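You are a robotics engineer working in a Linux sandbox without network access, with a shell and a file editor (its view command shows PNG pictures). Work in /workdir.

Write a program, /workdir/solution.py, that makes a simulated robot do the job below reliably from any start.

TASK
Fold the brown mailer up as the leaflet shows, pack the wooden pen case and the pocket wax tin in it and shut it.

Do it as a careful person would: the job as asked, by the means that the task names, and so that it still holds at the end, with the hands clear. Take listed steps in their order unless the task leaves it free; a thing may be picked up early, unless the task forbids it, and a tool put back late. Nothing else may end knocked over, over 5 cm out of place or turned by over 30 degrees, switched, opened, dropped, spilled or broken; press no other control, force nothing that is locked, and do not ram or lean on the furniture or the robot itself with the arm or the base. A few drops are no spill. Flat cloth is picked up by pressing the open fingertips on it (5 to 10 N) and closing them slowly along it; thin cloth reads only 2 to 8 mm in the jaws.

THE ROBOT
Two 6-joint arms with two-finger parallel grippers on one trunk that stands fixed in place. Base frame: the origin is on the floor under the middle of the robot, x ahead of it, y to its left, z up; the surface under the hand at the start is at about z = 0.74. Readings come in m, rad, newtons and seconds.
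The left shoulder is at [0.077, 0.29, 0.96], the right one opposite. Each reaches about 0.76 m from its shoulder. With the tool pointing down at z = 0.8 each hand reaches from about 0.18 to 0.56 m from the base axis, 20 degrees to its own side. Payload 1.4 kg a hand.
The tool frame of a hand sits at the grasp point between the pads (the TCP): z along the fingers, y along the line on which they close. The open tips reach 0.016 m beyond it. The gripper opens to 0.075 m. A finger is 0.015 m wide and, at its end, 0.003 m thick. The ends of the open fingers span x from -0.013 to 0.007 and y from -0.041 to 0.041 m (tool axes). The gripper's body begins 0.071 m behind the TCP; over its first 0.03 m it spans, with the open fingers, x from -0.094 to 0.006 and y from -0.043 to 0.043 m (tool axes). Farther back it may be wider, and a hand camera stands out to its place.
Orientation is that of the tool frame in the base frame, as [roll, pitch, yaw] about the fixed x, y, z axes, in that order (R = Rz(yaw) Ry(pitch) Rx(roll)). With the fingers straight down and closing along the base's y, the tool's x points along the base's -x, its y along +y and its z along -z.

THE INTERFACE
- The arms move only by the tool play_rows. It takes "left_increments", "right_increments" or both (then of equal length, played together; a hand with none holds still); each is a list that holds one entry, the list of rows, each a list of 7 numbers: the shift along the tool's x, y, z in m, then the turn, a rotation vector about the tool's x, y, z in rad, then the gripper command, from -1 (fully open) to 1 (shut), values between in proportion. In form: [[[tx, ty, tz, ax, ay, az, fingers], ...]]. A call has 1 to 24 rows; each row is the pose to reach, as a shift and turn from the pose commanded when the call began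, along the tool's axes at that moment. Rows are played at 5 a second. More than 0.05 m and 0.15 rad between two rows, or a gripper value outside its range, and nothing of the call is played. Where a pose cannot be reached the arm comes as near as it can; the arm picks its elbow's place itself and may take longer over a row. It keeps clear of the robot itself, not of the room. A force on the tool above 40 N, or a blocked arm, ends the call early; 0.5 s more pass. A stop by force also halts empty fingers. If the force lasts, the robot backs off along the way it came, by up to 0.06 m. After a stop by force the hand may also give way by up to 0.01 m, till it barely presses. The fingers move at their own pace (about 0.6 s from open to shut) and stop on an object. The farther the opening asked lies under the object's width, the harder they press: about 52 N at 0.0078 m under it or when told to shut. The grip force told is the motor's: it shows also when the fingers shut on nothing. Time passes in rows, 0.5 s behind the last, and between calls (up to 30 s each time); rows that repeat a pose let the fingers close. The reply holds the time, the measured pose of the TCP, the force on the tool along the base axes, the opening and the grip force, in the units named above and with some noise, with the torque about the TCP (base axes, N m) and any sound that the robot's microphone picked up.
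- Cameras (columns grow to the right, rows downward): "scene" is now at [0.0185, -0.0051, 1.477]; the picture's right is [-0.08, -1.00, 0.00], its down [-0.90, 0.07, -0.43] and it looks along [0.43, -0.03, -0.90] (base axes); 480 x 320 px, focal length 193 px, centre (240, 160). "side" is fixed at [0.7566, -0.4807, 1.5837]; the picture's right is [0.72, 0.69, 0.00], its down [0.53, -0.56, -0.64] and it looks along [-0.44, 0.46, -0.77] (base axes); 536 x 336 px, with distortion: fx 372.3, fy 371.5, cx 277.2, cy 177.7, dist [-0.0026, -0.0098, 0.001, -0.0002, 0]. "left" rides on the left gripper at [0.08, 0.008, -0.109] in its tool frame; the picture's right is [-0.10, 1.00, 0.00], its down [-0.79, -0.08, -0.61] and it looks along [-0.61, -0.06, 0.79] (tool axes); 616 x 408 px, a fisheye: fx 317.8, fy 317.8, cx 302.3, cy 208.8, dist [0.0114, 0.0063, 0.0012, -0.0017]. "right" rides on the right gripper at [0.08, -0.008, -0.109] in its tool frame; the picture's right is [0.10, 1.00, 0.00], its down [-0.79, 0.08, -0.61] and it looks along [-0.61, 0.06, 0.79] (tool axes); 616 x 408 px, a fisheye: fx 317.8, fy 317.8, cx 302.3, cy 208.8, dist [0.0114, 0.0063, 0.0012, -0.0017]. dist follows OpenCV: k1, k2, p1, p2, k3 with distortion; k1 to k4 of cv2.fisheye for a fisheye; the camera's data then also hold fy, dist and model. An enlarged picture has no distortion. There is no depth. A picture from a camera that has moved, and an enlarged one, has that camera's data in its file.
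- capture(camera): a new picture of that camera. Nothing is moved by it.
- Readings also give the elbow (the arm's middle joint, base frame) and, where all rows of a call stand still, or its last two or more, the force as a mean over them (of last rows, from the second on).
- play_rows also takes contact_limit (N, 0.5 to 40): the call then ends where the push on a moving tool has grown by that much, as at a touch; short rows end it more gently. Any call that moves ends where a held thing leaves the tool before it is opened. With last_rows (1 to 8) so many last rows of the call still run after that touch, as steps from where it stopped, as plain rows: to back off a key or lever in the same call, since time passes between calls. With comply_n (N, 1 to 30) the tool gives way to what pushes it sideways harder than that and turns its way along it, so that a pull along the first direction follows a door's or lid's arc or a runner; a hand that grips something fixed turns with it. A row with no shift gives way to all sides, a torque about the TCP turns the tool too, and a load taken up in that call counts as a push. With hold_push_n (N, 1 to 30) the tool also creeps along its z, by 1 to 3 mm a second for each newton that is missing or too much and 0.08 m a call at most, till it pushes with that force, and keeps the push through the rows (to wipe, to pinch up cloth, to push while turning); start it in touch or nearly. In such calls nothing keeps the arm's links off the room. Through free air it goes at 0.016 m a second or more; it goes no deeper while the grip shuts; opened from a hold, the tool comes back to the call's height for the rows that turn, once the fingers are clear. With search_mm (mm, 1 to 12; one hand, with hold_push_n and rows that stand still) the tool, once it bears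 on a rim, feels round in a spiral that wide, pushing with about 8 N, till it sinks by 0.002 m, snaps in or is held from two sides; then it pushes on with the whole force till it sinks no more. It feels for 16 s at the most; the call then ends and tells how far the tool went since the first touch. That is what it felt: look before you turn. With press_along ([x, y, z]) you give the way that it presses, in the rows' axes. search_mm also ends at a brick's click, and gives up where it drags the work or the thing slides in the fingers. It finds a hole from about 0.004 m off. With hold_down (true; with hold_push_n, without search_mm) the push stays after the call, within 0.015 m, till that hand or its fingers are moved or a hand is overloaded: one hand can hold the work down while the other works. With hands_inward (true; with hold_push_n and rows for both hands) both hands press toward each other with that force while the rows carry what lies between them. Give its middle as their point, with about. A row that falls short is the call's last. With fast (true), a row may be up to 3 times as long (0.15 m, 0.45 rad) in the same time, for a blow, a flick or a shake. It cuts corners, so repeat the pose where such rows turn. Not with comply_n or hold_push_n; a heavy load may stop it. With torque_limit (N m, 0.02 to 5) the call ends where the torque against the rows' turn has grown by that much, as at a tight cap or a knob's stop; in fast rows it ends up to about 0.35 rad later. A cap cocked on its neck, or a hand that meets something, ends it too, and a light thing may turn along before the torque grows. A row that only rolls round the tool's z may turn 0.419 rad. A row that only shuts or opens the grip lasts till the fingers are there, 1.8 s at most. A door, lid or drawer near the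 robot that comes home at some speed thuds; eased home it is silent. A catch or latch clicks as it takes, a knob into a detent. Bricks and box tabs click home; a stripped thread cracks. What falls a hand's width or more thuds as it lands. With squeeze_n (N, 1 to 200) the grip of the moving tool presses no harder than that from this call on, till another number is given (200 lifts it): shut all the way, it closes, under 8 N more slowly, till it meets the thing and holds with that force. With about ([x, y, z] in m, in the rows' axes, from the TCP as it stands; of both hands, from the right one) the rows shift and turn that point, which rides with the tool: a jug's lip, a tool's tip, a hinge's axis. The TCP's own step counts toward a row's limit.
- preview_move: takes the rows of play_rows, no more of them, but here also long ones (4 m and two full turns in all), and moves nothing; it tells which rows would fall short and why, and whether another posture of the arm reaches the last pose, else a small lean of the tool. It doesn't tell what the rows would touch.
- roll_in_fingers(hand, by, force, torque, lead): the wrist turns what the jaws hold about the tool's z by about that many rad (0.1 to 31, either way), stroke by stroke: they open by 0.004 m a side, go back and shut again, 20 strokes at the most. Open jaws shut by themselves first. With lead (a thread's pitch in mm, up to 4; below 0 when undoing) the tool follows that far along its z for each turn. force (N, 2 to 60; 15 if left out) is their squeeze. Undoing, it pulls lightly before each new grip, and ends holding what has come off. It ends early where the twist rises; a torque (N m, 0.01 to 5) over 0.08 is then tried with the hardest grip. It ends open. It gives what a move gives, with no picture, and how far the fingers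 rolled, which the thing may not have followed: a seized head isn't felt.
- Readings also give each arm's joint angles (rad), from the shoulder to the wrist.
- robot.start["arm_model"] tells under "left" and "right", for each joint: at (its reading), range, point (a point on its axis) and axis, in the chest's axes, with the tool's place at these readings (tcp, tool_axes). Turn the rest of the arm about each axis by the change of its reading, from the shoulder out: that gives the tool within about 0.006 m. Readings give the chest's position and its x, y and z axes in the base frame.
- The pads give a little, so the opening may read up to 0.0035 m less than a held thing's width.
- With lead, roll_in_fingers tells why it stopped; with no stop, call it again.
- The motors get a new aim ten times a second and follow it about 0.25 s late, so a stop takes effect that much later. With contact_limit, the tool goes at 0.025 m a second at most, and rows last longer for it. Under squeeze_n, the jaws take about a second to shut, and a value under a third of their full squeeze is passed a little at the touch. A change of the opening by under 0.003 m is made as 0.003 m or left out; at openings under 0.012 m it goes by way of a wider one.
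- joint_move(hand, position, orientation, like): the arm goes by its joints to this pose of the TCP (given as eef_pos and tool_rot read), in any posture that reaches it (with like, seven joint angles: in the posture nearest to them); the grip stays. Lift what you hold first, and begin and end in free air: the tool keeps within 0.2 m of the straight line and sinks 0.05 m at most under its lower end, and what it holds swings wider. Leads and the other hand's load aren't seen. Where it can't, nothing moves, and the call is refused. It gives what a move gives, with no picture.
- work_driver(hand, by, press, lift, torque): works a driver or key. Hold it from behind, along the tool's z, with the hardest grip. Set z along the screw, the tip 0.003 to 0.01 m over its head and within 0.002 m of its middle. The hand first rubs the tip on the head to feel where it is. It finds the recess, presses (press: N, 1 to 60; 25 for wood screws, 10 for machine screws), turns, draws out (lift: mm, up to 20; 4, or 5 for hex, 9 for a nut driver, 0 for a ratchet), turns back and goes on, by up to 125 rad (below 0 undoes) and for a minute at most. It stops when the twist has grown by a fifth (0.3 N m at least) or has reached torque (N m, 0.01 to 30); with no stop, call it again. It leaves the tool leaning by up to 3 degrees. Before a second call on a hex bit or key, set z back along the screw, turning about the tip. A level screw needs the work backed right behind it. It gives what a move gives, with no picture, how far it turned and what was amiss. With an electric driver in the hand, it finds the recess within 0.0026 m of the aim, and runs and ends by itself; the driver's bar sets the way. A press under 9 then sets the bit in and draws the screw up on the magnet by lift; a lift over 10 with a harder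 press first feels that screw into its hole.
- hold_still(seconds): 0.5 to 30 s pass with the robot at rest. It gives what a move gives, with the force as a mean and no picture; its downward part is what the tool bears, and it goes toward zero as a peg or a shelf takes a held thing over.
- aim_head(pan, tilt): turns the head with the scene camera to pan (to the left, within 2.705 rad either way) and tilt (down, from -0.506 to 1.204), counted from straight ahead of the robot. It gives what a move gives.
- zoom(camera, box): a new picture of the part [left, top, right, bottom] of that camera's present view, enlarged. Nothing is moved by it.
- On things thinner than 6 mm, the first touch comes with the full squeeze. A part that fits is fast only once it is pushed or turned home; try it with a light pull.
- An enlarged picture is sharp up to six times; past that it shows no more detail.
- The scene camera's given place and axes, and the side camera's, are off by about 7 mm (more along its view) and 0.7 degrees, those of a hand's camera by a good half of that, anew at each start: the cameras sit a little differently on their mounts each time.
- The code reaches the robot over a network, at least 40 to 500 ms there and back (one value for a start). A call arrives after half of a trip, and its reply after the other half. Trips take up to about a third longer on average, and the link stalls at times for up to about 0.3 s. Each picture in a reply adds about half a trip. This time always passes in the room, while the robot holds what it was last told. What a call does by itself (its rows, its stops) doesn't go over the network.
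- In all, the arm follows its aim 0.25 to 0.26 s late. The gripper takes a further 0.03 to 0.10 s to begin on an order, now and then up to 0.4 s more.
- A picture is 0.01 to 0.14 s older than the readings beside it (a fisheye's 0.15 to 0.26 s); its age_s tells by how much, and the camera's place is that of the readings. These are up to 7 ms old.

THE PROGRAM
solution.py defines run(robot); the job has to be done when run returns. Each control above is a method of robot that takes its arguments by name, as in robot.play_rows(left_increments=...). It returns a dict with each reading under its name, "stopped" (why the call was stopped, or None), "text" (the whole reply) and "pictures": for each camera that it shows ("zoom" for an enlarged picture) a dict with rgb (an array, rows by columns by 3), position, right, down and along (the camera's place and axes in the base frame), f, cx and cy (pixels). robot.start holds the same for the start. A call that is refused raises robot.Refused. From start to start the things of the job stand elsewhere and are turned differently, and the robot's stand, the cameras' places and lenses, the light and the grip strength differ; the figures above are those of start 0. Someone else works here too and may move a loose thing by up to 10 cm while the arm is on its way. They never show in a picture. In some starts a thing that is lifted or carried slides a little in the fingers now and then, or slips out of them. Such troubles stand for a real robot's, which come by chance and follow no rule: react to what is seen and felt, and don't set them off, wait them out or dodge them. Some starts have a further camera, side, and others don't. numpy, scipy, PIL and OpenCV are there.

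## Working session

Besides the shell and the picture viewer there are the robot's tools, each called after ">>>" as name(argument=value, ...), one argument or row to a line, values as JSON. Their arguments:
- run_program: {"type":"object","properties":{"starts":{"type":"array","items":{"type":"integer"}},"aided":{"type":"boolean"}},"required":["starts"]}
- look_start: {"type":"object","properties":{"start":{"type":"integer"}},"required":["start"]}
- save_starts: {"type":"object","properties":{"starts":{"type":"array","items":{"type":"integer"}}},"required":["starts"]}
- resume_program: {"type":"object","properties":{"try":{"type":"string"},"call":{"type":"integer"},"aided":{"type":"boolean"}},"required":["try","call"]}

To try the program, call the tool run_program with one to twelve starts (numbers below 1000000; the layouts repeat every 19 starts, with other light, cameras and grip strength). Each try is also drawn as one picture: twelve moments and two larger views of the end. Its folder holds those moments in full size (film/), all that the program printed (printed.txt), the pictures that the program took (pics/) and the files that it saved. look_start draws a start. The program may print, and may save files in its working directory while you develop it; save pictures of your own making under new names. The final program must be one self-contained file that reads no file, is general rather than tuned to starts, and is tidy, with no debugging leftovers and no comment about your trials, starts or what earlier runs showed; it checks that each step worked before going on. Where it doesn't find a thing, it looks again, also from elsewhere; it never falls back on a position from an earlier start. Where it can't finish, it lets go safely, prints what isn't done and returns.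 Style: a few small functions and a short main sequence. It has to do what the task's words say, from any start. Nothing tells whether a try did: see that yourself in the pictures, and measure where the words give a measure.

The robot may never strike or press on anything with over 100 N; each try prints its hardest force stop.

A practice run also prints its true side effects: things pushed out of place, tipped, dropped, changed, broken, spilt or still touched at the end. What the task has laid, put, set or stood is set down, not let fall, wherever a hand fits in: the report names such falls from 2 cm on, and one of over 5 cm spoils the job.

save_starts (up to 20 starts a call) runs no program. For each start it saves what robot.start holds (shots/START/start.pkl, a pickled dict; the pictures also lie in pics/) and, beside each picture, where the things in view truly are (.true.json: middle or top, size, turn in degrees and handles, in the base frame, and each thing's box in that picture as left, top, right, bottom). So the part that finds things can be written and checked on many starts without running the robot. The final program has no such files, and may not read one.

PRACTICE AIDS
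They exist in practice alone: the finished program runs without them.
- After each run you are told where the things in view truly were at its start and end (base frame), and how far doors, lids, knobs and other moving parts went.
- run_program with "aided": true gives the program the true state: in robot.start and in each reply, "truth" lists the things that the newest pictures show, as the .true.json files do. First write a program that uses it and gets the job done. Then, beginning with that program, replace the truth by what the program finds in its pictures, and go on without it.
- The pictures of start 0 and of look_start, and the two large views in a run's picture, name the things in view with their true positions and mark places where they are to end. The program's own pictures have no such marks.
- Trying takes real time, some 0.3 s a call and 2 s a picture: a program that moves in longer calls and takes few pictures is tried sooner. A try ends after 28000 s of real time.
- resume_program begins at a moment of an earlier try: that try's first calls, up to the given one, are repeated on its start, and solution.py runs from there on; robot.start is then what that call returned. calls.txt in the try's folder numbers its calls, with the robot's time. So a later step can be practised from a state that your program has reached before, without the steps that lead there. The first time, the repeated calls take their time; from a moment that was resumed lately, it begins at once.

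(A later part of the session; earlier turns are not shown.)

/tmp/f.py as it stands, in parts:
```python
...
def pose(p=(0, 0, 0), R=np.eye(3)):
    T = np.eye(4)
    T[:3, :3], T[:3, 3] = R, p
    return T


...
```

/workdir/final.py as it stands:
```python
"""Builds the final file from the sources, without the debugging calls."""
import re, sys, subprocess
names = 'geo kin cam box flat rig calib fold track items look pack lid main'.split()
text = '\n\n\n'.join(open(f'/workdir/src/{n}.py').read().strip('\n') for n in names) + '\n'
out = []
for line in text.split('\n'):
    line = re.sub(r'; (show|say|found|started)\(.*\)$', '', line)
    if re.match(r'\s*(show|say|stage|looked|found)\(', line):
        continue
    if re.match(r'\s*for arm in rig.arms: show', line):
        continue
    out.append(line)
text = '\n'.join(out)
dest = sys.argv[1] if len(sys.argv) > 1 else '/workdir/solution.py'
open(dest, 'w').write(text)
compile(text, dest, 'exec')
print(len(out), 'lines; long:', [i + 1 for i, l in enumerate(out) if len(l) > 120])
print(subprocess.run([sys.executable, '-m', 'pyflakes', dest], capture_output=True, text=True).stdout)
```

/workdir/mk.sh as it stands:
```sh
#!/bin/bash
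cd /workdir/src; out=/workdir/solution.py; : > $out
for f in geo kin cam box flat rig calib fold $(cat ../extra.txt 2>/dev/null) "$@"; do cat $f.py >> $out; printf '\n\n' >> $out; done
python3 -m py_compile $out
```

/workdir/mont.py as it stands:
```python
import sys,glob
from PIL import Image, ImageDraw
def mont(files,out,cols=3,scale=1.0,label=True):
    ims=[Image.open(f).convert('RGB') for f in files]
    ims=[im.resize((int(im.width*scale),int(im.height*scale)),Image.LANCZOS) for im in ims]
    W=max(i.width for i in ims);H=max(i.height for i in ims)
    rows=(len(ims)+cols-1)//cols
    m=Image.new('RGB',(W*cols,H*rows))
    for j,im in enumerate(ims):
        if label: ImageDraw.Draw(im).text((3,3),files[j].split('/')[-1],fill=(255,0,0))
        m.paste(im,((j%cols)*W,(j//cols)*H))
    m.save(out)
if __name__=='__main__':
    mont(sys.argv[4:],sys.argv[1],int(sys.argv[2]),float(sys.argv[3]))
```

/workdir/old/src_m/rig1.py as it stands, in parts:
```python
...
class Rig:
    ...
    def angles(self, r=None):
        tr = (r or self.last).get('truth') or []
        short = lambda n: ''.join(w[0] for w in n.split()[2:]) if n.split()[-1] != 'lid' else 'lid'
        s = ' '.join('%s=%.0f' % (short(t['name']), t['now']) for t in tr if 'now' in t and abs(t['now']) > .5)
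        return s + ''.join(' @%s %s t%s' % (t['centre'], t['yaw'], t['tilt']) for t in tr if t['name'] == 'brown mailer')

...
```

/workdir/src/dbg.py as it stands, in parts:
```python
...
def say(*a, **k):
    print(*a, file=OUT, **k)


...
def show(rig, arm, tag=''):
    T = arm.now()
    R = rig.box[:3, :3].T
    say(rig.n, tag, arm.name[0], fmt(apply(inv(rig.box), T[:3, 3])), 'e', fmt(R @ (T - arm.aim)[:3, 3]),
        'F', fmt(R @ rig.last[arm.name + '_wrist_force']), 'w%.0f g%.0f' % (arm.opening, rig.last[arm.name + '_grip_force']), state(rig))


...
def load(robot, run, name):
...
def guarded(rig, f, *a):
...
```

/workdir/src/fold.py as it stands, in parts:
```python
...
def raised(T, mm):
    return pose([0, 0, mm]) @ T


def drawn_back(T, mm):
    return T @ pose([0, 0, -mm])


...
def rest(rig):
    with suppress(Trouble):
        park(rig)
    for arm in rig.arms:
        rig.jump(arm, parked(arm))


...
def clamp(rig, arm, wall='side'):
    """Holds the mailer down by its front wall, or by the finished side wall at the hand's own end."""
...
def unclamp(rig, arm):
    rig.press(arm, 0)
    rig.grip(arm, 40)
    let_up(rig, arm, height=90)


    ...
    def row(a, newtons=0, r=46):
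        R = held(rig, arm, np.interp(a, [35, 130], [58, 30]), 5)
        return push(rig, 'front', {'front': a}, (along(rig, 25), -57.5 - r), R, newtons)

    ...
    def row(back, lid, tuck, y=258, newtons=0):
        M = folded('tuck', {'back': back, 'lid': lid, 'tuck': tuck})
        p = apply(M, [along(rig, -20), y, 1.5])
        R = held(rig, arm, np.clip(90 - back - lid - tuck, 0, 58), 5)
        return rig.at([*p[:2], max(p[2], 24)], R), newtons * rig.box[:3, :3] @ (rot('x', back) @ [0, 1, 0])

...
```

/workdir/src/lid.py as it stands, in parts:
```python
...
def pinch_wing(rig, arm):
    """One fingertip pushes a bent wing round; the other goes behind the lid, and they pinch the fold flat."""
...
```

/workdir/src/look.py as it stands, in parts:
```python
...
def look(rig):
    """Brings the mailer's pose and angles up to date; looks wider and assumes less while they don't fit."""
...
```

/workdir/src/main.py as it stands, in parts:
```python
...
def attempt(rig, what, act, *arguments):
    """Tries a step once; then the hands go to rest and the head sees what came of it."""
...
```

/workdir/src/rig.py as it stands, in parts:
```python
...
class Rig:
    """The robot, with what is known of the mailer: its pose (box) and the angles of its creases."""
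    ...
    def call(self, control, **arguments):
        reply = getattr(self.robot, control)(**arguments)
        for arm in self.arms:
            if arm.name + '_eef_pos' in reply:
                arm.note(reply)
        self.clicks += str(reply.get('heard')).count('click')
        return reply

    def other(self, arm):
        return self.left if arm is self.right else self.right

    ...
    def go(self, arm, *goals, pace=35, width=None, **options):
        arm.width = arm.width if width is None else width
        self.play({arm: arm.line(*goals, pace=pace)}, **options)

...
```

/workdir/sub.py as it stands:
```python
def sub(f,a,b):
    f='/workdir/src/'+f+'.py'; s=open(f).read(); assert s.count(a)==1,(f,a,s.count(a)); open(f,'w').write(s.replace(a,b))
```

>>> run_program(
  starts=[71],
  aided=true,
)

```text
start 71: the program ran to its end; ended at 1450 s after 639 calls; force stops 0; side effects: none; picture: runs/104_start71/film.png
truly, at the start (base frame, m): brown mailer middle [0.415, 0.169, 0.741], turned -99.0 degrees; wooden pen case middle [0.546, -0.199, 0.749], turned 156.0 degrees; brown mailer inside top [0.419, 0.168, 0.743], turned -99.0 degrees; pocket wax tin middle [0.476, 0.464, 0.749], turned 130.0 degrees; brown mailer left front ear middle [0.349, 0.304, 0.741], turned to -0.0 degrees (shut 90.0, open 0.0); brown mailer left inner wall middle [0.447, 0.365, 0.741], turned to 0.0 degrees (shut 90.0, open 0.0); brown mailer left wall top middle [0.441, 0.332, 0.741], turned to 0.0 degrees (shut 90.0, open 0.0); brown mailer left outer wall middle [0.436, 0.298, 0.741], turned to -0.0 degrees (shut 90.0, open 0.0); brown mailer right inner wall middle [0.383, -0.028, 0.741], turned to 0.0 degrees (shut 90.0, open 0.0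)
truly, at the end (base frame, m): brown mailer middle [0.403, 0.012, 0.741], turned -96.0 degrees; wooden pen case middle [0.441, 0.016, 0.752], turned -96.0 degrees; brown mailer inside top [0.407, 0.011, 0.743], turned -96.0 degrees; pocket wax tin middle [0.38, 0.016, 0.752], turned 109.0 degrees; brown mailer left wall top middle [0.413, 0.109, 0.802], turned to 92.5 degrees (shut 90.0, open 0.0); brown mailer left front ear middle [0.38, 0.112, 0.771], turned to 89.5 degrees (shut 90.0, open 0.0); brown mailer right wall top middle [0.393, -0.086, 0.802], turned to 92.5 degrees (shut 90.0, open 0.0); brown mailer left outer wall middle [0.413, 0.112, 0.772], turned to 89.6 degrees (shut 90.0, open 0.0); brown mailer right front ear middle [0.361, -0.082, 0.771], turned to 89.5 degrees (shut 90.0, open 0.0); brown mailer right outer wall middle [0.393, -0.089, 0.772], turned to 89.6 degrees (shut 90.0, open 0.0); brown mailer left inner wall middle [0.412, 0.105, 0.772], turned to 86.8 degrees (shut 90.0, open 0.0); brown mailer left lid wing middle [0.411, 0.098, 0.781], turned to 98.3 degrees (shut 90.0, open 0.0); brown mailer right inner wall middle [0.394, -0.082, 0.772], turned to 86.8 degrees (shut 90.0, open 0.0); brown mailer right lid wing middle [0.394, -0.074, 0.781], turned to 97.4 degrees (shut 90.0, open 0.0); brown mailer right back ear middle [0.425, -0.089, 0.77], turned to 89.5 degrees (shut 90.0, open 0.0); brown mailer left back ear middle [0.444, 0.106, 0.77], turned to 89.5 degrees (shut 90.0, open 0.0)
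truly, parts that move: brown mailer left front ear turns from 90 (shut) to 0 (open) degrees: -0 at the start, -31 to 152.7 on the way, 89.5 at the end; brown mailer left inner wall turns from 90 (shut) to 0 (open) degrees: 0 at the start, 0 to 111 on the way, 86.8 at the end; brown mailer left wall top turns from 90 (shut) to 0 (open) degrees: 0 at the start, 0 to 94.9 on the way, 92.5 at the end; brown mailer left outer wall turns from 90 (shut) to 0 (open) degrees: -0 at the start, -0 to 90.4 on the way, 89.6 at the end; brown mailer right inner wall turns from 90 (shut) to 0 (open) degrees: 0 at the start, -0.1 to 109 on the way, 86.8 at the end; brown mailer front wall turns from 90 (shut) to 0 (open) degrees: 0 at the start, 0 to 147.6 on the way, 89.2 at the end; brown mailer left back ear turns from 90 (shut) to 0 (open) degrees: 0 at the start, -23.6 to 149.7 on the way, 89.5 at the end; brown mailer back wall turns from 90 (shut) to 0 (open) degrees: -0 at the start, -0.1 to 144.7 on the way, 91.2 at the end
```

```bash
cd /workdir && cp old/final_v1.py solution.py; ./sum2.sh 1; d=$(ls -d runs/* | sort -V | tail -1); sed -n '2,5p' $d/out.txt; awk '/## the left wing/{on=1} on' $d/out.txt | cut -c1-130 | head -48
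```

```text
== 104_start71 ['DONE'] lt=92 lw=98 rt=92 lid~88 rw=97 tuck~92 seen lid88 tuck89 q89 box+1,-3,-3 | moves 4 rolls ['11', '11'] case -7,37,3 tin -2,-21,3 call 639
blank 0.83
[  8.  -12.5  14.9   5.3   5.1  -8.1] [ 0.9 -4.1 -4.1]
[-1.3  2.5  3.3 46.1 33.  54.9] [-3.9 -3.7  3.8]
frame [-6.4 -2.4] -0.9395383301782788
## the left wing call 529 t=1181
536 clamp r 64,-57,33 e 4,1,-5 F -1,-2,14 w3 g30 rt=93 box-0,+1,+0
539 pinched l -116,70,118 e 4,-9,1 F -3,1,4 w2 g35 lw=10 lid=-10 box+1,+3,+0
540 turned l -86,47,126 e -2,2,0 F -5,-2,-1 w2 g35 lw=99 lid=-19 box-0,+2,+0 tilt1
543 open l -106,51,127 e 0,2,2 F 0,-5,0 w40 g0 lw=57 box-0,+2,+0
552 LOOK lw58   
## the left wing call 552 t=1238
559 clamp r 60,-61,35 e 0,-3,-3 F 0,0,14 w3 g29  box-0,-2,+0
561 before l -122,82,112 e 0,1,-1 F -5,7,-3 w62 g0  box-0,-2,+0
562 swept l -57,70,113 e -5,1,0 F -4,0,3 w17 g1 lw=167 box-0,-2,+0
563 pinched l -57,67,113 e -4,-2,0 F -6,1,5 w7 g36 lw=172 lid=-12 box-0,-1,+0
565 out l -101,69,120 e 0,1,3 F 4,-6,2 w62 g0 lw=98 lid=-22 box-0,-1,+0
574 LOOK lid-20 lw99   
## the right wing call 574 t=1289
581 clamp l -64,-55,35 e -4,2,-3 F 0,1,13 w3 g34  box+1,+0,-1
585 pinched r 117,69,116 e -3,-11,0 F 4,1,5 w2 g35 rw=10 box-0,+2,-0
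586 turned r 85,46,124 e 1,1,-2 F 5,-1,-1 w2 g35 lid=-18 rw=99 tuck=68 box+1,+1,-0
589 open r 107,48,123 e 1,-1,-2 F -1,-2,3 w40 g0 rw=57 box+1,+0,-1
598 LOOK lid-15/-19 rw59   
## the right wing call 598 t=1347
605 clamp l -59,-58,35 e 1,-1,-3 F -1,-3,14 w3 g29  box+1,-2,-0
607 before r 122,80,113 e 0,0,0 F 2,7,-3 w62 g0  box+1,-2,-0
608 swept r 56,69,114 e 3,0,0 F 3,-5,3 w22 g0 rw=160 box+1,-2,-0
609 pinched r 55,66,114 e 2,-3,1 F 5,-7,3 w7 g34 lid=-12 rw=172 box-0,-1,-0
611 out r 102,70,119 e 1,2,2 F -1,-6,1 w59 g0 lid=-22 rw=98 box-0,-1,-0
620 LOOK lid-19 rw97   
621 item tin 0.95 377,13,743 in box -2,-21,3 0 err 3,1,0 tilt 0
## shutting the lid call 621 t=1397
627 onto r 19,64,170 e 0,-3,-3 F 1,0,3 w72 g0 lid=-5 tuck=108 box+0,-2,-0
628 astride r 19,28,152 e 1,-12,-8 F -4,6,6 w47 g1 lid=12 tuck=116 box+0,-2,-0
629 riding r 20,-16,114 e 2,-1,3 F -3,2,5 w46 g3 back=91 lid=42 tuck=113 box+0,-0,-0
630 bent r 21,-23,99 e 3,0,4 F -2,0,5 w46 g2 lid=54 box+0,-0,-0
631 bent r 20,-26,78 e 2,1,-3 F 1,-1,5 w46 g2 lid=71 tuck=108 box-0,+7,-0
632 open r 18,-50,75 e -1,0,-8 F 4,-3,2 w72 g0 lid=78 tuck=100 box+0,-2,-2
633 home r 18,-55,61 e 0,-2,-2 F 1,-1,16 w72 g0 lid=87 tuck=93 box+0,-4,-3
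635 away r 15,-48,137 e -3,6,3 F 0,1,-3 w72 g0  box+0,-4,-3
639 LOOK lid88 tuck89 q89 box+1,-3,-3 
DONE
lfe=90 li=87 lt=92 lo=90 front~89 lbe=90 back~91 rfe=90 lw=98 ro=90 rbe=90 rt=92 lid~88 ri=87 rw=97 tuck~92 box-1,-2,-1
STATE end call 639
```

```bash
cd /workdir; grep zoom runs/103_start71/calls.txt | tail -8 | tr '\n' ';'; C=$(grep zoom runs/103_start71/calls.txt | tail -6 | head -1 | awk '{print $1}'); echo "call $C"; cat > src/e19.py <<'P'
def run(robot):
    def main2(rig):
        rig.things, rig.tr = {}, {}
        rest(rig)
        rig.angles.update({'lid': -16, 'left wing': 55})
        look(rig)
        say({k: round(v) for k, v in rig.angles.items() if k in rig.loose}, {k: round(v) for k, v in rig.tr.items() if k in rig.loose})
        play = Rig.play
        def slow(self, paths, **o):
            arm = list(paths)[0]
            if len(paths[arm]) == 20 and arm is rig.left:
                for k in range(0, 20, 4):
                    if k in (0, 8): rig.call('capture', camera='left')
                    play(self, {arm: paths[arm][k:k + 4]}, **o); show(rig, arm, 'sweep')
            else:
                play(self, paths, **o)
        Rig.play = slow
        attempt(rig, 'wing', crease_wing, rig.left)
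    guarded(load(robot, '104_start71', 552), main2)
P
./mk.sh dbg go e19
```

```text
501 1107.3 s zoom;527 1173.4 s zoom;552 1232.7 s zoom;576 1286.7 s zoom;599 1343.1 s zoom;623 1398.3 s zoom;635 1428.4 s zoom;658 1482.9 s zoom;call 552
```

>>> resume_program(
  try="runs/103_start71",
  call=552,
  aided=true,
)

```text
start 71: the program ran to its end; ended at 1294 s after 33 calls; force stops 0; side effects: none; picture: runs/105_start71/film.png
truly, at the start (base frame, m): brown mailer middle [0.415, 0.169, 0.741], turned -99.0 degrees; wooden pen case middle [0.546, -0.199, 0.749], turned 156.0 degrees; brown mailer inside top [0.419, 0.168, 0.743], turned -99.0 degrees; pocket wax tin middle [0.476, 0.464, 0.749], turned 130.0 degrees; brown mailer left front ear middle [0.349, 0.304, 0.741], turned to -0.0 degrees (shut 90.0, open 0.0); brown mailer left inner wall middle [0.447, 0.365, 0.741], turned to 0.0 degrees (shut 90.0, open 0.0); brown mailer left wall top middle [0.441, 0.332, 0.741], turned to 0.0 degrees (shut 90.0, open 0.0); brown mailer left outer wall middle [0.436, 0.298, 0.741], turned to -0.0 degrees (shut 90.0, open 0.0); brown mailer right inner wall middle [0.383, -0.028, 0.741], turned to 0.0 degrees (shut 90.0, open 0.0)
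truly, at the end (base frame, m): brown mailer middle [0.412, 0.006, 0.741], turned -91.0 degrees; wooden pen case middle [0.448, 0.007, 0.752], turned -90.0 degrees; brown mailer inside top [0.416, 0.006, 0.743], turned -91.0 degrees; pocket wax tin middle [0.405, 0.006, 0.752], turned 113.0 degrees; brown mailer left wall top middle [0.414, 0.104, 0.802], turned to 92.7 degrees (shut 90.0, open 0.0); brown mailer right wall top middle [0.41, -0.092, 0.802], turned to 90.5 degrees (shut 90.0, open 0.0); brown mailer left front ear middle [0.382, 0.104, 0.771], turned to 89.5 degrees (shut 90.0, open 0.0); brown mailer right front ear middle [0.378, -0.091, 0.771], turned to 89.5 degrees (shut 90.0, open 0.0); brown mailer right lid wing middle [0.491, -0.108, 0.854], turned to 0.0 degrees (shut 90.0, open 0.0); brown mailer left outer wall middle [0.414, 0.107, 0.772], turned to 89.5 degrees (shut 90.0, open 0.0); brown mailer right outer wall middle [0.41, -0.095, 0.772], turned to 89.5 degrees (shut 90.0, open 0.0); brown mailer left lid wing middle [0.475, 0.098, 0.863], turned to 79.1 degrees (shut 90.0, open 0.0); brown mailer left inner wall middle [0.414, 0.1, 0.772], turned to 86.6 degrees (shut 90.0, open 0.0); brown mailer right inner wall middle [0.41, -0.088, 0.772], turned to 88.8 degrees (shut 90.0, open 0.0); brown mailer right back ear middle [0.443, -0.092, 0.771], turned to 89.5 degrees (shut 90.0, open 0.0); brown mailer left back ear middle [0.447, 0.103, 0.771], turned to 89.5 degrees (shut 90.0, open 0.0)
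truly, parts that move: brown mailer left front ear turns from 90 (shut) to 0 (open) degrees: -0 at the start, -33.8 to 151.3 on the way, 89.5 at the end; brown mailer left inner wall turns from 90 (shut) to 0 (open) degrees: 0 at the start, 0 to 109.5 on the way, 86.6 at the end; brown mailer left wall top turns from 90 (shut) to 0 (open) degrees: 0 at the start, 0 to 97.7 on the way, 92.7 at the end; brown mailer left outer wall turns from 90 (shut) to 0 (open) degrees: -0 at the start, -0.1 to 90.4 on the way, 89.5 at the end; brown mailer right inner wall turns from 90 (shut) to 0 (open) degrees: 0 at the start, -0.2 to 107.9 on the way, 88.8 at the end; brown mailer front wall turns from 90 (shut) to 0 (open) degrees: 0 at the start, 0 to 148 on the way, 89.1 at the end; brown mailer left back ear turns from 90 (shut) to 0 (open) degrees: 0 at the start, -25.8 to 149 on the way, 89.5 at the end; brown mailer back wall turns from 90 (shut) to 0 (open) degrees: -0 at the start, -0 to 145.6 on the way, 89.5 at the end
```

```bash
cd /workdir && cp old/final_v1.py solution.py; d=$(ls -d runs/* | sort -V | tail -1); cut -c1-140 $d/out.txt; python3 mont.py my/a.png 3 0.66 $(ls $d/pics/*_left.png | sort -V | tail -2) $(ls $d/pics/*zoom.png | sort -V | tail -1)
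```

```text
555 LOOK  box+8,+8,+1 
{'lid': -15, 'tuck': 65, 'left wing': 58} {'left wing': 57}
## wing call 555 t=1235
562 clamp r 63,-60,33 e 3,-3,-5 F 0,0,14 w3 g29 rt=90 ri=89 box+1,-3,-0
566 before l -123,79,111 e 0,-1,-2 F 0,0,-4 w62 g0  box+1,-3,-0
568 sweep l -101,66,115 e 1,-1,-2 F -5,6,-3 w62 g0 lw=77 lid=-20 box+1,-3,-0
569 sweep l -85,65,116 e 2,0,-1 F -5,6,-3 w62 g0 lw=99 box+1,-3,-0
571 sweep l -72,65,115 e 0,0,-2 F -5,8,-3 w53 g0 lw=118 box+0,-2,-0
572 sweep l -62,65,114 e -2,0,-2 F -4,6,-2 w36 g0 lw=137 box+0,-2,-0
573 sweep l -57,67,111 e -5,-1,-2 F -2,-3,2 w16 g2 lw=164 lid=-16 box+0,-2,-0
573 swept l -57,67,111 e -5,-1,-2 F -2,-3,2 w16 g2  box+0,-2,-0
574 pinched l -57,65,112 e -4,-3,-2 F -3,-3,3 w7 g25 lw=172 lid=-12 box+0,-2,-0
576 out l -100,66,118 e 1,-1,1 F 2,-3,1 w62 g0 lw=80 lid=-27 box+0,-2,-0
585 LOOK lid-22 lw80   
rt=90 rfe=90 lt=93 lfe=90 ro=90 lw=79 ri=89 lo=90 li=87 rbe=90 lbe=90 front~89 back~90 lid~-24 tuck~69 box-0,-2,+0
STATE end call 585
```

View /workdir/my/a.png

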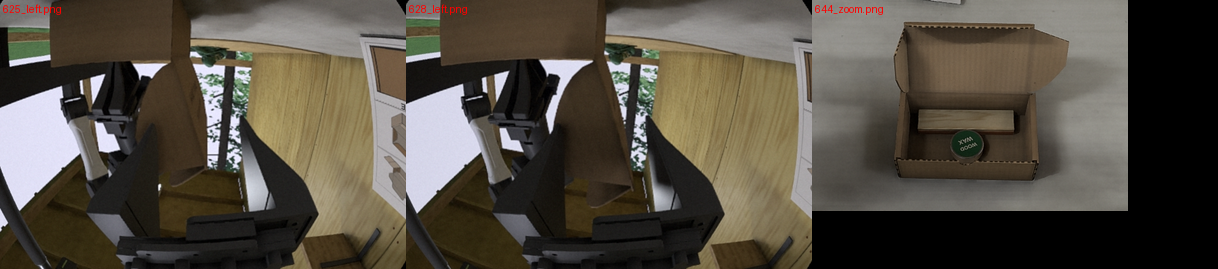

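```bash
cd /workdir && cp -r src old/src_v9 && python3 - <<'P'
from sub import sub
sub('lid','''    """One fingertip pushes a bent wing round; the other goes behind the lid, and they pinch the fold flat."""''',
'''    """One fingertip pushes a bent wing round; the other goes behind the lid, and they pinch the fold flat. Then the
    jaws open wide, so that the wing springs back between them and they can draw off without catching it."""''')
sub('lid','[128 * arm.u, 168, -1 - off])','[121 * arm.u, 172, -1 - off])')
sub('lid','width = 39 * np.sin(np.radians(max(a, 90))) + np.interp(a, [110, 165], [22, 6])','width = 32 * np.sin(np.radians(max(a, 90))) + np.interp(a, [110, 165], [24, 6])')
sub('lid','start, width=62, squeeze_n=20)','start, width=58, squeeze_n=20)')
sub('lid','''    rig.play({arm: [row(a) for a in np.linspace(160, 75, 11)]}); show(rig, arm, 'out')
    rig.go(arm, drawn_back(arm.aim, 60))
''','''    rig.play({arm: [(pose(rig.box[:3, 1] * (3 - w / 2)) @ arm.aim, None, w) for w in np.linspace(12, 75, 8)]}); show(rig, arm, 'out')
    rig.go(arm, drawn_back(arm.aim, 105), pace=25); show(rig, arm, 'off')
''')
P
cat > src/e19.py <<'P'
BIAS = -9
def run(robot):
    def biased(rig, arm, dy):
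        true = rig.box
        clamp(rig, rig.other(arm), 'front')
        rig.box = true @ pose([0, dy, 0])
        pinch_wing(rig, arm)
        rig.box = true
        rig.go(arm, raised(arm.aim, 30))
        unclamp(rig, rig.other(arm))

    def main2(rig):
        rig.things, rig.tr = {}, {}
        rest(rig)
        rig.angles.update({'lid': -16, 'left wing': 55})
        look(rig)
        attempt(rig, 'wing', biased, rig.left, BIAS)
        rig.loose = {'lid', 'tuck', 'right wing'}
        attempt(rig, 'wing', crease_wing, rig.right)
        attempt(rig, 'wing', biased, rig.right, -BIAS)
    guarded(load(robot, '104_start71', 552), main2)
P
./mk.sh dbg go e19
```

```text
(no output)
```

>>> resume_program(
  try="runs/103_start71",
  call=552,
  aided=true,
)

```text
start 71: the program ran to its end; ended at 1394 s after 70 calls; force stops 0; side effects: none; picture: runs/106_start71/film.png
truly, at the start (base frame, m): brown mailer middle [0.415, 0.169, 0.741], turned -99.0 degrees; wooden pen case middle [0.546, -0.199, 0.749], turned 156.0 degrees; brown mailer inside top [0.419, 0.168, 0.743], turned -99.0 degrees; pocket wax tin middle [0.476, 0.464, 0.749], turned 130.0 degrees; brown mailer left front ear middle [0.349, 0.304, 0.741], turned to -0.0 degrees (shut 90.0, open 0.0); brown mailer left inner wall middle [0.447, 0.365, 0.741], turned to 0.0 degrees (shut 90.0, open 0.0); brown mailer left wall top middle [0.441, 0.332, 0.741], turned to 0.0 degrees (shut 90.0, open 0.0); brown mailer left outer wall middle [0.436, 0.298, 0.741], turned to -0.0 degrees (shut 90.0, open 0.0); brown mailer right inner wall middle [0.383, -0.028, 0.741], turned to 0.0 degrees (shut 90.0, open 0.0)
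truly, at the end (base frame, m): brown mailer middle [0.416, 0.003, 0.741], turned -91.0 degrees; wooden pen case middle [0.451, 0.005, 0.752], turned -90.0 degrees; brown mailer inside top [0.42, 0.003, 0.743], turned -91.0 degrees; pocket wax tin middle [0.408, 0.003, 0.752], turned 114.0 degrees; brown mailer right wall top middle [0.415, -0.095, 0.803], turned to 90.4 degrees (shut 90.0, open 0.0); brown mailer left wall top middle [0.418, 0.101, 0.802], turned to 92.6 degrees (shut 90.0, open 0.0); brown mailer right outer wall middle [0.415, -0.098, 0.772], turned to 89.5 degrees (shut 90.0, open 0.0); brown mailer left outer wall middle [0.418, 0.104, 0.772], turned to 89.6 degrees (shut 90.0, open 0.0); brown mailer right lid wing middle [0.47, -0.083, 0.863], turned to 99.3 degrees (shut 90.0, open 0.0); brown mailer right inner wall middle [0.415, -0.091, 0.772], turned to 88.9 degrees (shut 90.0, open 0.0); brown mailer left lid wing middle [0.472, 0.089, 0.863], turned to 98.0 degrees (shut 90.0, open 0.0); brown mailer left inner wall middle [0.418, 0.097, 0.772], turned to 86.7 degrees (shut 90.0, open 0.0)
truly, parts that move: brown mailer left front ear turns from 90 (shut) to 0 (open) degrees: -0 at the start, -0 to -0 on the way, -0 at the end; brown mailer left inner wall turns from 90 (shut) to 0 (open) degrees: 0 at the start, 0 to 86.7 on the way, 86.7 at the end; brown mailer left wall top turns from 90 (shut) to 0 (open) degrees: 0 at the start, 0 to 92.7 on the way, 92.6 at the end; brown mailer left outer wall turns from 90 (shut) to 0 (open) degrees: -0 at the start, -0 to 89.6 on the way, 89.6 at the end; brown mailer right inner wall turns from 90 (shut) to 0 (open) degrees: 0 at the start, 0 to 88.9 on the way, 88.9 at the end; brown mailer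 right wall top turns from 90 (shut) to 0 (open) degrees: 90.5 at the start, 90.4 to 90.5 on the way, 90.4 at the end; brown mailer right lid wing turns from 90 (shut) to 0 (open) degrees: 0 at the start, 0 to 172 on the way, 99.3 at the end; brown mailer right outer wall turns from 90 (shut) to 0 (open) degrees: 89.6 at the start, 89.5 to 89.6 on the way, 89.5 at the end
```

```bash
cd /workdir && cp old/final_v1.py solution.py; d=$(ls -d runs/* | sort -V | tail -1); cut -c1-120 $d/out.txt | grep -v clamp
```

```text
555 LOOK  box+8,+8,+1 
## wing call 555 t=1235
565 before l -118,84,116 e 0,0,0 F 2,-6,2 w58 g0  box-1,+8,+1
566 swept l -65,74,115 e -6,3,-2 F -4,4,2 w14 g2 lw=158 lid=-13 box+0,+9,+1
567 pinched l -65,74,115 e -5,4,-2 F -5,4,1 w6 g24 lw=172 lid=-10 box+0,+9,+1
569 out l -62,41,116 e -2,5,-1 F -2,6,-2 w75 g0 lw=98 lid=-12 box+0,+9,+1
570 off l -162,42,140 e -1,3,-2 F -3,5,-1 w75 g0 back=91 lid=-19 box+0,+8,+1
578 LOOK lw98   
## wing call 578 t=1288
589 pinched r 117,68,117 e -3,-6,-1 F 2,-3,4 w2 g57 rw=11 back=89 lid=-10 box-1,+2,+1
590 turned r 82,47,126 e -2,1,0 F 4,-1,-1 w2 g34 rw=100 back=91 lid=-18 box-1,+1,+0
593 open r 105,50,124 e -1,1,0 F 0,-1,3 w40 g0 rw=57 box-1,+1,+0
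602 LOOK rw60   
## wing call 602 t=1345
609 before r 117,83,116 e 0,1,0 F -2,0,-3 w58 g0  box+0,-10,-1
610 swept r 65,68,114 e 5,-2,-3 F 4,-1,2 w14 g1 rw=168 lid=-20 box-1,-9,-1
611 pinched r 64,63,115 e 4,-6,-2 F 5,0,4 w6 g23 rw=172 back=89 lid=-12 box-1,-8,+0
613 out r 61,36,113 e 2,1,-4 F 1,6,-3 w75 g0 rw=99 lid=-18 box-1,-8,+0
614 off r 161,39,143 e 0,1,1 F -4,-6,2 w75 g0  box-1,-8,+0
622 LOOK rw99   
rt=90 rw=99 lt=93 ro=90 lw=98 ri=89 lo=90 li=87 front~89 back~90 lid~-18 tuck~69 box-0,-2,-1
STATE end call 622
```

```bash
cd /workdir && python3 - <<'P'
from sub import sub
sub('main',"> 86, crease_wing, arm)","> 86, crease_wing, arm, tries=7)")
P
python3 final.py && cp solution.py old/final_v2.py && diff old/final_v1.py solution.py
```

```text
1756 lines; long: []

1541c1541,1542
<     """One fingertip pushes a bent wing round; the other goes behind the lid, and they pinch the fold flat."""
---
>     """One fingertip pushes a bent wing round; the other goes behind the lid, and they pinch the fold flat. Then the
>     jaws open wide, so that the wing springs back between them and they can draw off without catching it."""
1546,1547c1547,1548
<         p = apply(folded(name, {**rig.angles, name: a}), [128 * arm.u, 168, -1 - off])
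<         width = 39 * np.sin(np.radians(max(a, 90))) + np.interp(a, [110, 165], [22, 6])
---
>         p = apply(folded(name, {**rig.angles, name: a}), [121 * arm.u, 172, -1 - off])
>         width = 32 * np.sin(np.radians(max(a, 90))) + np.interp(a, [110, 165], [24, 6])
1551c1552
<     rig.go(arm, drawn_back(start, 45), start, width=62, squeeze_n=20)
---
>     rig.go(arm, drawn_back(start, 45), start, width=58, squeeze_n=20)
1557,1558c1558,1559
<     rig.play({arm: [row(a) for a in np.linspace(160, 75, 11)]})
<     rig.go(arm, drawn_back(arm.aim, 60))
---
>     rig.play({arm: [(pose(rig.box[:3, 1] * (3 - w / 2)) @ arm.aim, None, w) for w in np.linspace(12, 75, 8)]})
>     rig.go(arm, drawn_back(arm.aim, 105), pace=25)
1734c1735
<         until(rig, f'the {arm.name} wing', lambda: rig.angles[arm.name + ' wing'] > 86, crease_wing, arm)
---
>         until(rig, f'the {arm.name} wing', lambda: rig.angles[arm.name + ' wing'] > 86, crease_wing, arm, tries=7)
```

>>> run_program(
  starts=[78,79,80,81,82,83,84,85,86,90],
  aided=false,
)

```text
start 78: the program ran to its end; ended at 1300 s after 717 calls; force stops 1, the hardest at 40 N; side effects: none; picture: runs/107_start78/film.png
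truly, at the start (base frame, m): brown mailer middle [0.32, -0.012, 0.741], turned -112.0 degrees; wooden pen case middle [0.464, -0.359, 0.749], turned -121.0 degrees; brown mailer inside top [0.323, -0.013, 0.743], turned -112.0 degrees; pocket wax tin middle [0.36, 0.274, 0.749], turned -146.0 degrees; brown mailer right back ear middle [0.353, -0.158, 0.741], turned to 0.0 degrees (shut 90.0, open 0.0); brown mailer right wall top middle [0.257, -0.165, 0.741], turned to 0.0 degrees (shut 90.0, open 0.0); brown mailer right outer wall middle [0.27, -0.134, 0.741], turned to -0.0 degrees (shut 90.0, open 0.0); brown mailer right lid wing middle [0.439, -0.182, 0.741], turned to 0.0 degrees (shut 90.0, open 0.0); brown mailer right inner wall middle [0.245, -0.196, 0.741], turned to 0.0 degrees (shut 90.0, open 0.0); brown mailer front wall middle [0.239, 0.021, 0.741], turned to 0.0 degrees (shut 90.0, open 0.0); brown mailer left front ear middle [0.286, 0.135, 0.741], turned to -0.0 degrees (shut 90.0, open 0.0); brown mailer back wall middle [0.401, -0.045, 0.741], turned to -0.0 degrees (shut 90.0, open 0.0); brown mailer left outer wall middle [0.37, 0.11, 0.741], turned to -0.0 degrees (shut 90.0, open 0.0); brown mailer lid middle [0.481, -0.078, 0.741], turned to -0.0 degrees (shut 90.0, open 0.0); brown mailer right front ear middle [0.193, -0.093, 0.741], turned to -0.0 degrees (shut 90.0, open 0.0); brown mailer left wall top middle [0.382, 0.141, 0.741], turned to 0.0 degrees (shut 90.0, open 0.0)
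truly, at the end (base frame, m): brown mailer middle [0.396, -0.003, 0.741], turned -96.0 degrees; wooden pen case middle [0.432, -0.006, 0.752], turned -94.0 degrees; brown mailer inside top [0.4, -0.003, 0.743], turned -96.0 degrees; pocket wax tin middle [0.383, -0.001, 0.752], turned -165.0 degrees; brown mailer right wall top middle [0.387, -0.1, 0.803], turned to 89.6 degrees (shut 90.0, open 0.0); brown mailer left wall top middle [0.406, 0.094, 0.803], turned to 87.6 degrees (shut 90.0, open 0.0); brown mailer left front ear middle [0.374, 0.097, 0.771], turned to 89.5 degrees (shut 90.0, open 0.0); brown mailer right front ear middle [0.354, -0.097, 0.771], turned to 89.5 degrees (shut 90.0, open 0.0); brown mailer right outer wall middle [0.386, -0.104, 0.772], turned to 89.5 degrees (shut 90.0, open 0.0); brown mailer left outer wall middle [0.406, 0.097, 0.772], turned to 89.5 degrees (shut 90.0, open 0.0); brown mailer right inner wall middle [0.387, -0.096, 0.773], turned to 89.8 degrees (shut 90.0, open 0.0); brown mailer left inner wall middle [0.406, 0.09, 0.773], turned to 91.7 degrees (shut 90.0, open 0.0); brown mailer right lid wing middle [0.388, -0.09, 0.778], turned to 95.6 degrees (shut 90.0, open 0.0); brown mailer left lid wing middle [0.406, 0.084, 0.778], turned to 95.8 degrees (shut 90.0, open 0.0); brown mailer right back ear middle [0.418, -0.103, 0.77], turned to 89.5 degrees (shut 90.0, open 0.0); brown mailer left back ear middle [0.438, 0.091, 0.77], turned to 89.5 degrees (shut 90.0, open 0.0)
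truly, parts that move: brown mailer right back ear turns from 90 (shut) to 0 (open) degrees: 0 at the start, -27.3 to 152.5 on the way, 89.5 at the end; brown mailer right wall top turns from 90 (shut) to 0 (open) degrees: 0 at the start, -0.7 to 98.9 on the way, 89.6 at the end; brown mailer right outer wall turns from 90 (shut) to 0 (open) degrees: -0 at the start, -0 to 90.4 on the way, 89.5 at the end; brown mailer right lid wing turns from 90 (shut) to 0 (open) degrees: 0 at the start, -0.1 to 172 on the way, 95.6 at the end; brown mailer right inner wall turns from 90 (shut) to 0 (open) degrees: 0 at the start, -0.5 to 107.9 on the way, 89.8 at the end; brown mailer front wall turns from 90 (shut) to 0 (open) degrees: 0 at the start, 0 to 143.1 on the way, 89.4 at the end; brown mailer left front ear turns from 90 (shut) to 0 (open) degrees: -0 at the start, -18.7 to 146.9 on the way, 89.5 at the end; brown mailer back wall turns from 90 (shut) to 0 (open) degrees: -0 at the start, -0.1 to 146.3 on the way, 90.9 at the end
Broke off lifting the front: stopped in row 12 (left hand): the force on the tool passed its limit 
Broke off packing the pen case: the pen case is no longer where it was

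start 79: the program ran to its end; ended at 1389 s after 736 calls; force stops 0; side effects: none; picture: runs/107_start79/film.png
truly, at the start (base frame, m): brown mailer middle [0.28, 0.019, 0.741], turned -116.0 degrees; wooden pen case middle [0.442, -0.284, 0.749], turned 14.0 degrees; brown mailer inside top [0.284, 0.017, 0.743], turned -116.0 degrees; pocket wax tin middle [0.26, 0.337, 0.749], turned -70.0 degrees; brown mailer right back ear middle [0.304, -0.129, 0.741], turned to 0.0 degrees (shut 90.0, open 0.0); brown mailer back wall middle [0.359, -0.019, 0.741], turned to -0.0 degrees (shut 90.0, open 0.0); brown mailer right lid wing middle [0.389, -0.158, 0.741], turned to 0.0 degrees (shut 90.0, open 0.0); brown mailer right outer wall middle [0.223, -0.099, 0.741], turned to -0.0 degrees (shut 90.0, open 0.0); brown mailer lid middle [0.437, -0.057, 0.741], turned to -0.0 degrees (shut 90.0, open 0.0); brown mailer right wall top middle [0.208, -0.13, 0.741], turned to 0.0 degrees (shut 90.0, open 0.0); brown mailer right inner wall middle [0.193, -0.16, 0.741], turned to 0.0 degrees (shut 90.0, open 0.0); brown mailer left outer wall middle [0.337, 0.138, 0.741], turned to -0.0 degrees (shut 90.0, open 0.0); brown mailer left front ear middle [0.255, 0.168, 0.741], turned to -0.0 degrees (shut 90.0, open 0.0); brown mailer right front ear middle [0.148, -0.054, 0.741], turned to -0.0 degrees (shut 90.0, open 0.0); brown mailer left wall top middle [0.352, 0.168, 0.741], turned to 0.0 degrees (shut 90.0, open 0.0); brown mailer tuck flap middle [0.511, -0.093, 0.741], turned to -0.0 degrees (shut 90.0, open 0.0)
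truly, at the end (base frame, m): brown mailer middle [0.398, 0.014, 0.741], turned -90.0 degrees; wooden pen case middle [0.434, 0.013, 0.752], turned 90.0 degrees; brown mailer inside top [0.402, 0.014, 0.743], turned -90.0 degrees; pocket wax tin middle [0.384, 0.015, 0.752], turned 121.0 degrees; brown mailer left wall top middle [0.398, 0.112, 0.802], turned to 92.4 degrees (shut 90.0, open 0.0); brown mailer left front ear middle [0.366, 0.112, 0.771], turned to 89.5 degrees (shut 90.0, open 0.0); brown mailer right wall top middle [0.397, -0.084, 0.802], turned to 92.3 degrees (shut 90.0, open 0.0); brown mailer left outer wall middle [0.398, 0.115, 0.772], turned to 89.6 degrees (shut 90.0, open 0.0); brown mailer left inner wall middle [0.398, 0.108, 0.772], turned to 87.0 degrees (shut 90.0, open 0.0); brown mailer right outer wall middle [0.397, -0.087, 0.772], turned to 89.6 degrees (shut 90.0, open 0.0); brown mailer left lid wing middle [0.399, 0.101, 0.778], turned to 95.6 degrees (shut 90.0, open 0.0); brown mailer right inner wall middle [0.397, -0.08, 0.772], turned to 87.1 degrees (shut 90.0, open 0.0); brown mailer right lid wing middle [0.398, -0.072, 0.778], turned to 97.6 degrees (shut 90.0, open 0.0); brown mailer left back ear middle [0.43, 0.112, 0.77], turned to 89.5 degrees (shut 90.0, open 0.0); brown mailer right back ear middle [0.428, -0.084, 0.77], turned to 89.5 degrees (shut 90.0, open 0.0)
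truly, parts that move: brown mailer right back ear turns from 90 (shut) to 0 (open) degrees: 0 at the start, -22.1 to 153 on the way, 89.5 at the end; brown mailer back wall turns from 90 (shut) to 0 (open) degrees: -0 at the start, -0 to 144.4 on the way, 91 at the end; brown mailer right lid wing turns from 90 (shut) to 0 (open) degrees: 0 at the start, 0 to 172 on the way, 97.6 at the end; brown mailer right outer wall turns from 90 (shut) to 0 (open) degrees: -0 at the start, -0 to 90.4 on the way, 89.6 at the end; brown mailer lid turns from 90 (shut) to 0 (open) degrees: -0 at the start, -45.8 to 91.4 on the way, 91.4 at the end; brown mailer right wall top turns from 90 (shut) to 0 (open) degrees: 0 at the start, -0.3 to 99.7 on the way, 92.3 at the end; brown mailer right inner wall turns from 90 (shut) to 0 (open) degrees: 0 at the start, -0.2 to 108 on the way, 87.1 at the end; brown mailer left outer wall turns from 90 (shut) to 0 (open) degrees: -0 at the start, -0 to 90.4 on the way, 89.6 at the end

start 80: the program ran to its end; ended at 1352 s after 668 calls; force stops 1, the hardest at 40 N; side effects: none; picture: runs/107_start80/film.png
truly, at the start (base frame, m): brown mailer middle [0.319, -0.026, 0.741], turned -118.0 degrees; wooden pen case middle [0.489, -0.323, 0.749], turned 89.0 degrees; brown mailer inside top [0.323, -0.028, 0.743], turned -118.0 degrees; pocket wax tin middle [0.215, 0.151, 0.749], turned 122.0 degrees; brown mailer left front ear middle [0.3, 0.123, 0.741], turned to -0.0 degrees (shut 90.0, open 0.0); brown mailer right lid wing middle [0.421, -0.207, 0.741], turned to 0.0 degrees (shut 90.0, open 0.0); brown mailer right back ear middle [0.338, -0.175, 0.741], turned to 0.0 degrees (shut 90.0,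 open 0.0); brown mailer left outer wall middle [0.381, 0.09, 0.741], turned to -0.0 degrees (shut 90.0, open 0.0); brown mailer left wall top middle [0.397, 0.12, 0.741], turned to 0.0 degrees (shut 90.0, open 0.0); brown mailer front wall middle [0.242, 0.016, 0.741], turned to 0.0 degrees (shut 90.0, open 0.0); brown mailer left inner wall middle [0.413, 0.149, 0.741], turned to 0.0 degrees (shut 90.0, open 0.0); brown mailer right outer wall middle [0.257, -0.142, 0.741], turned to -0.0 degrees (shut 90.0, open 0.0); brown mailer lid middle [0.473, -0.108, 0.741], turned to -0.0 degrees (shut 90.0, open 0.0); brown mailer right wall top middle [0.241, -0.172, 0.741], turned to 0.0 degrees (shut 90.0, open 0.0); brown mailer back wall middle [0.397, -0.067, 0.741], turned to -0.0 degrees (shut 90.0, open 0.0); brown mailer left back ear middle [0.453, 0.042, 0.741], turned to 0.0 degrees (shut 90.0, open 0.0)
truly, at the end (base frame, m): brown mailer middle [0.405, 0.022, 0.741], turned -88.0 degrees; wooden pen case middle [0.439, 0.025, 0.752], turned -89.0 degrees; brown mailer inside top [0.409, 0.022, 0.743], turned -88.0 degrees; pocket wax tin middle [0.39, 0.021, 0.752], turned -88.0 degrees; brown mailer left wall top middle [0.401, 0.12, 0.802], turned to 92.4 degrees (shut 90.0, open 0.0); brown mailer left front ear middle [0.369, 0.119, 0.771], turned to 89.5 degrees (shut 90.0, open 0.0); brown mailer left outer wall middle [0.401, 0.123, 0.772], turned to 89.6 degrees (shut 90.0, open 0.0); brown mailer right wall top middle [0.408, -0.076, 0.802], turned to 92.7 degrees (shut 90.0, open 0.0); brown mailer left inner wall middle [0.402, 0.116, 0.772], turned to 86.9 degrees (shut 90.0, open 0.0); brown mailer left lid wing middle [0.403, 0.109, 0.778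], turned to 96.4 degrees (shut 90.0, open 0.0); brown mailer right outer wall middle [0.408, -0.079, 0.772], turned to 89.6 degrees (shut 90.0, open 0.0); brown mailer left back ear middle [0.433, 0.121, 0.77], turned to 89.5 degrees (shut 90.0, open 0.0); brown mailer right inner wall middle [0.408, -0.072, 0.772], turned to 86.6 degrees (shut 90.0, open 0.0); brown mailer right lid wing middle [0.409, -0.064, 0.778], turned to 97.7 degrees (shut 90.0, open 0.0); brown mailer right back ear middle [0.44, -0.074, 0.77], turned to 89.5 degrees (shut 90.0, open 0.0)
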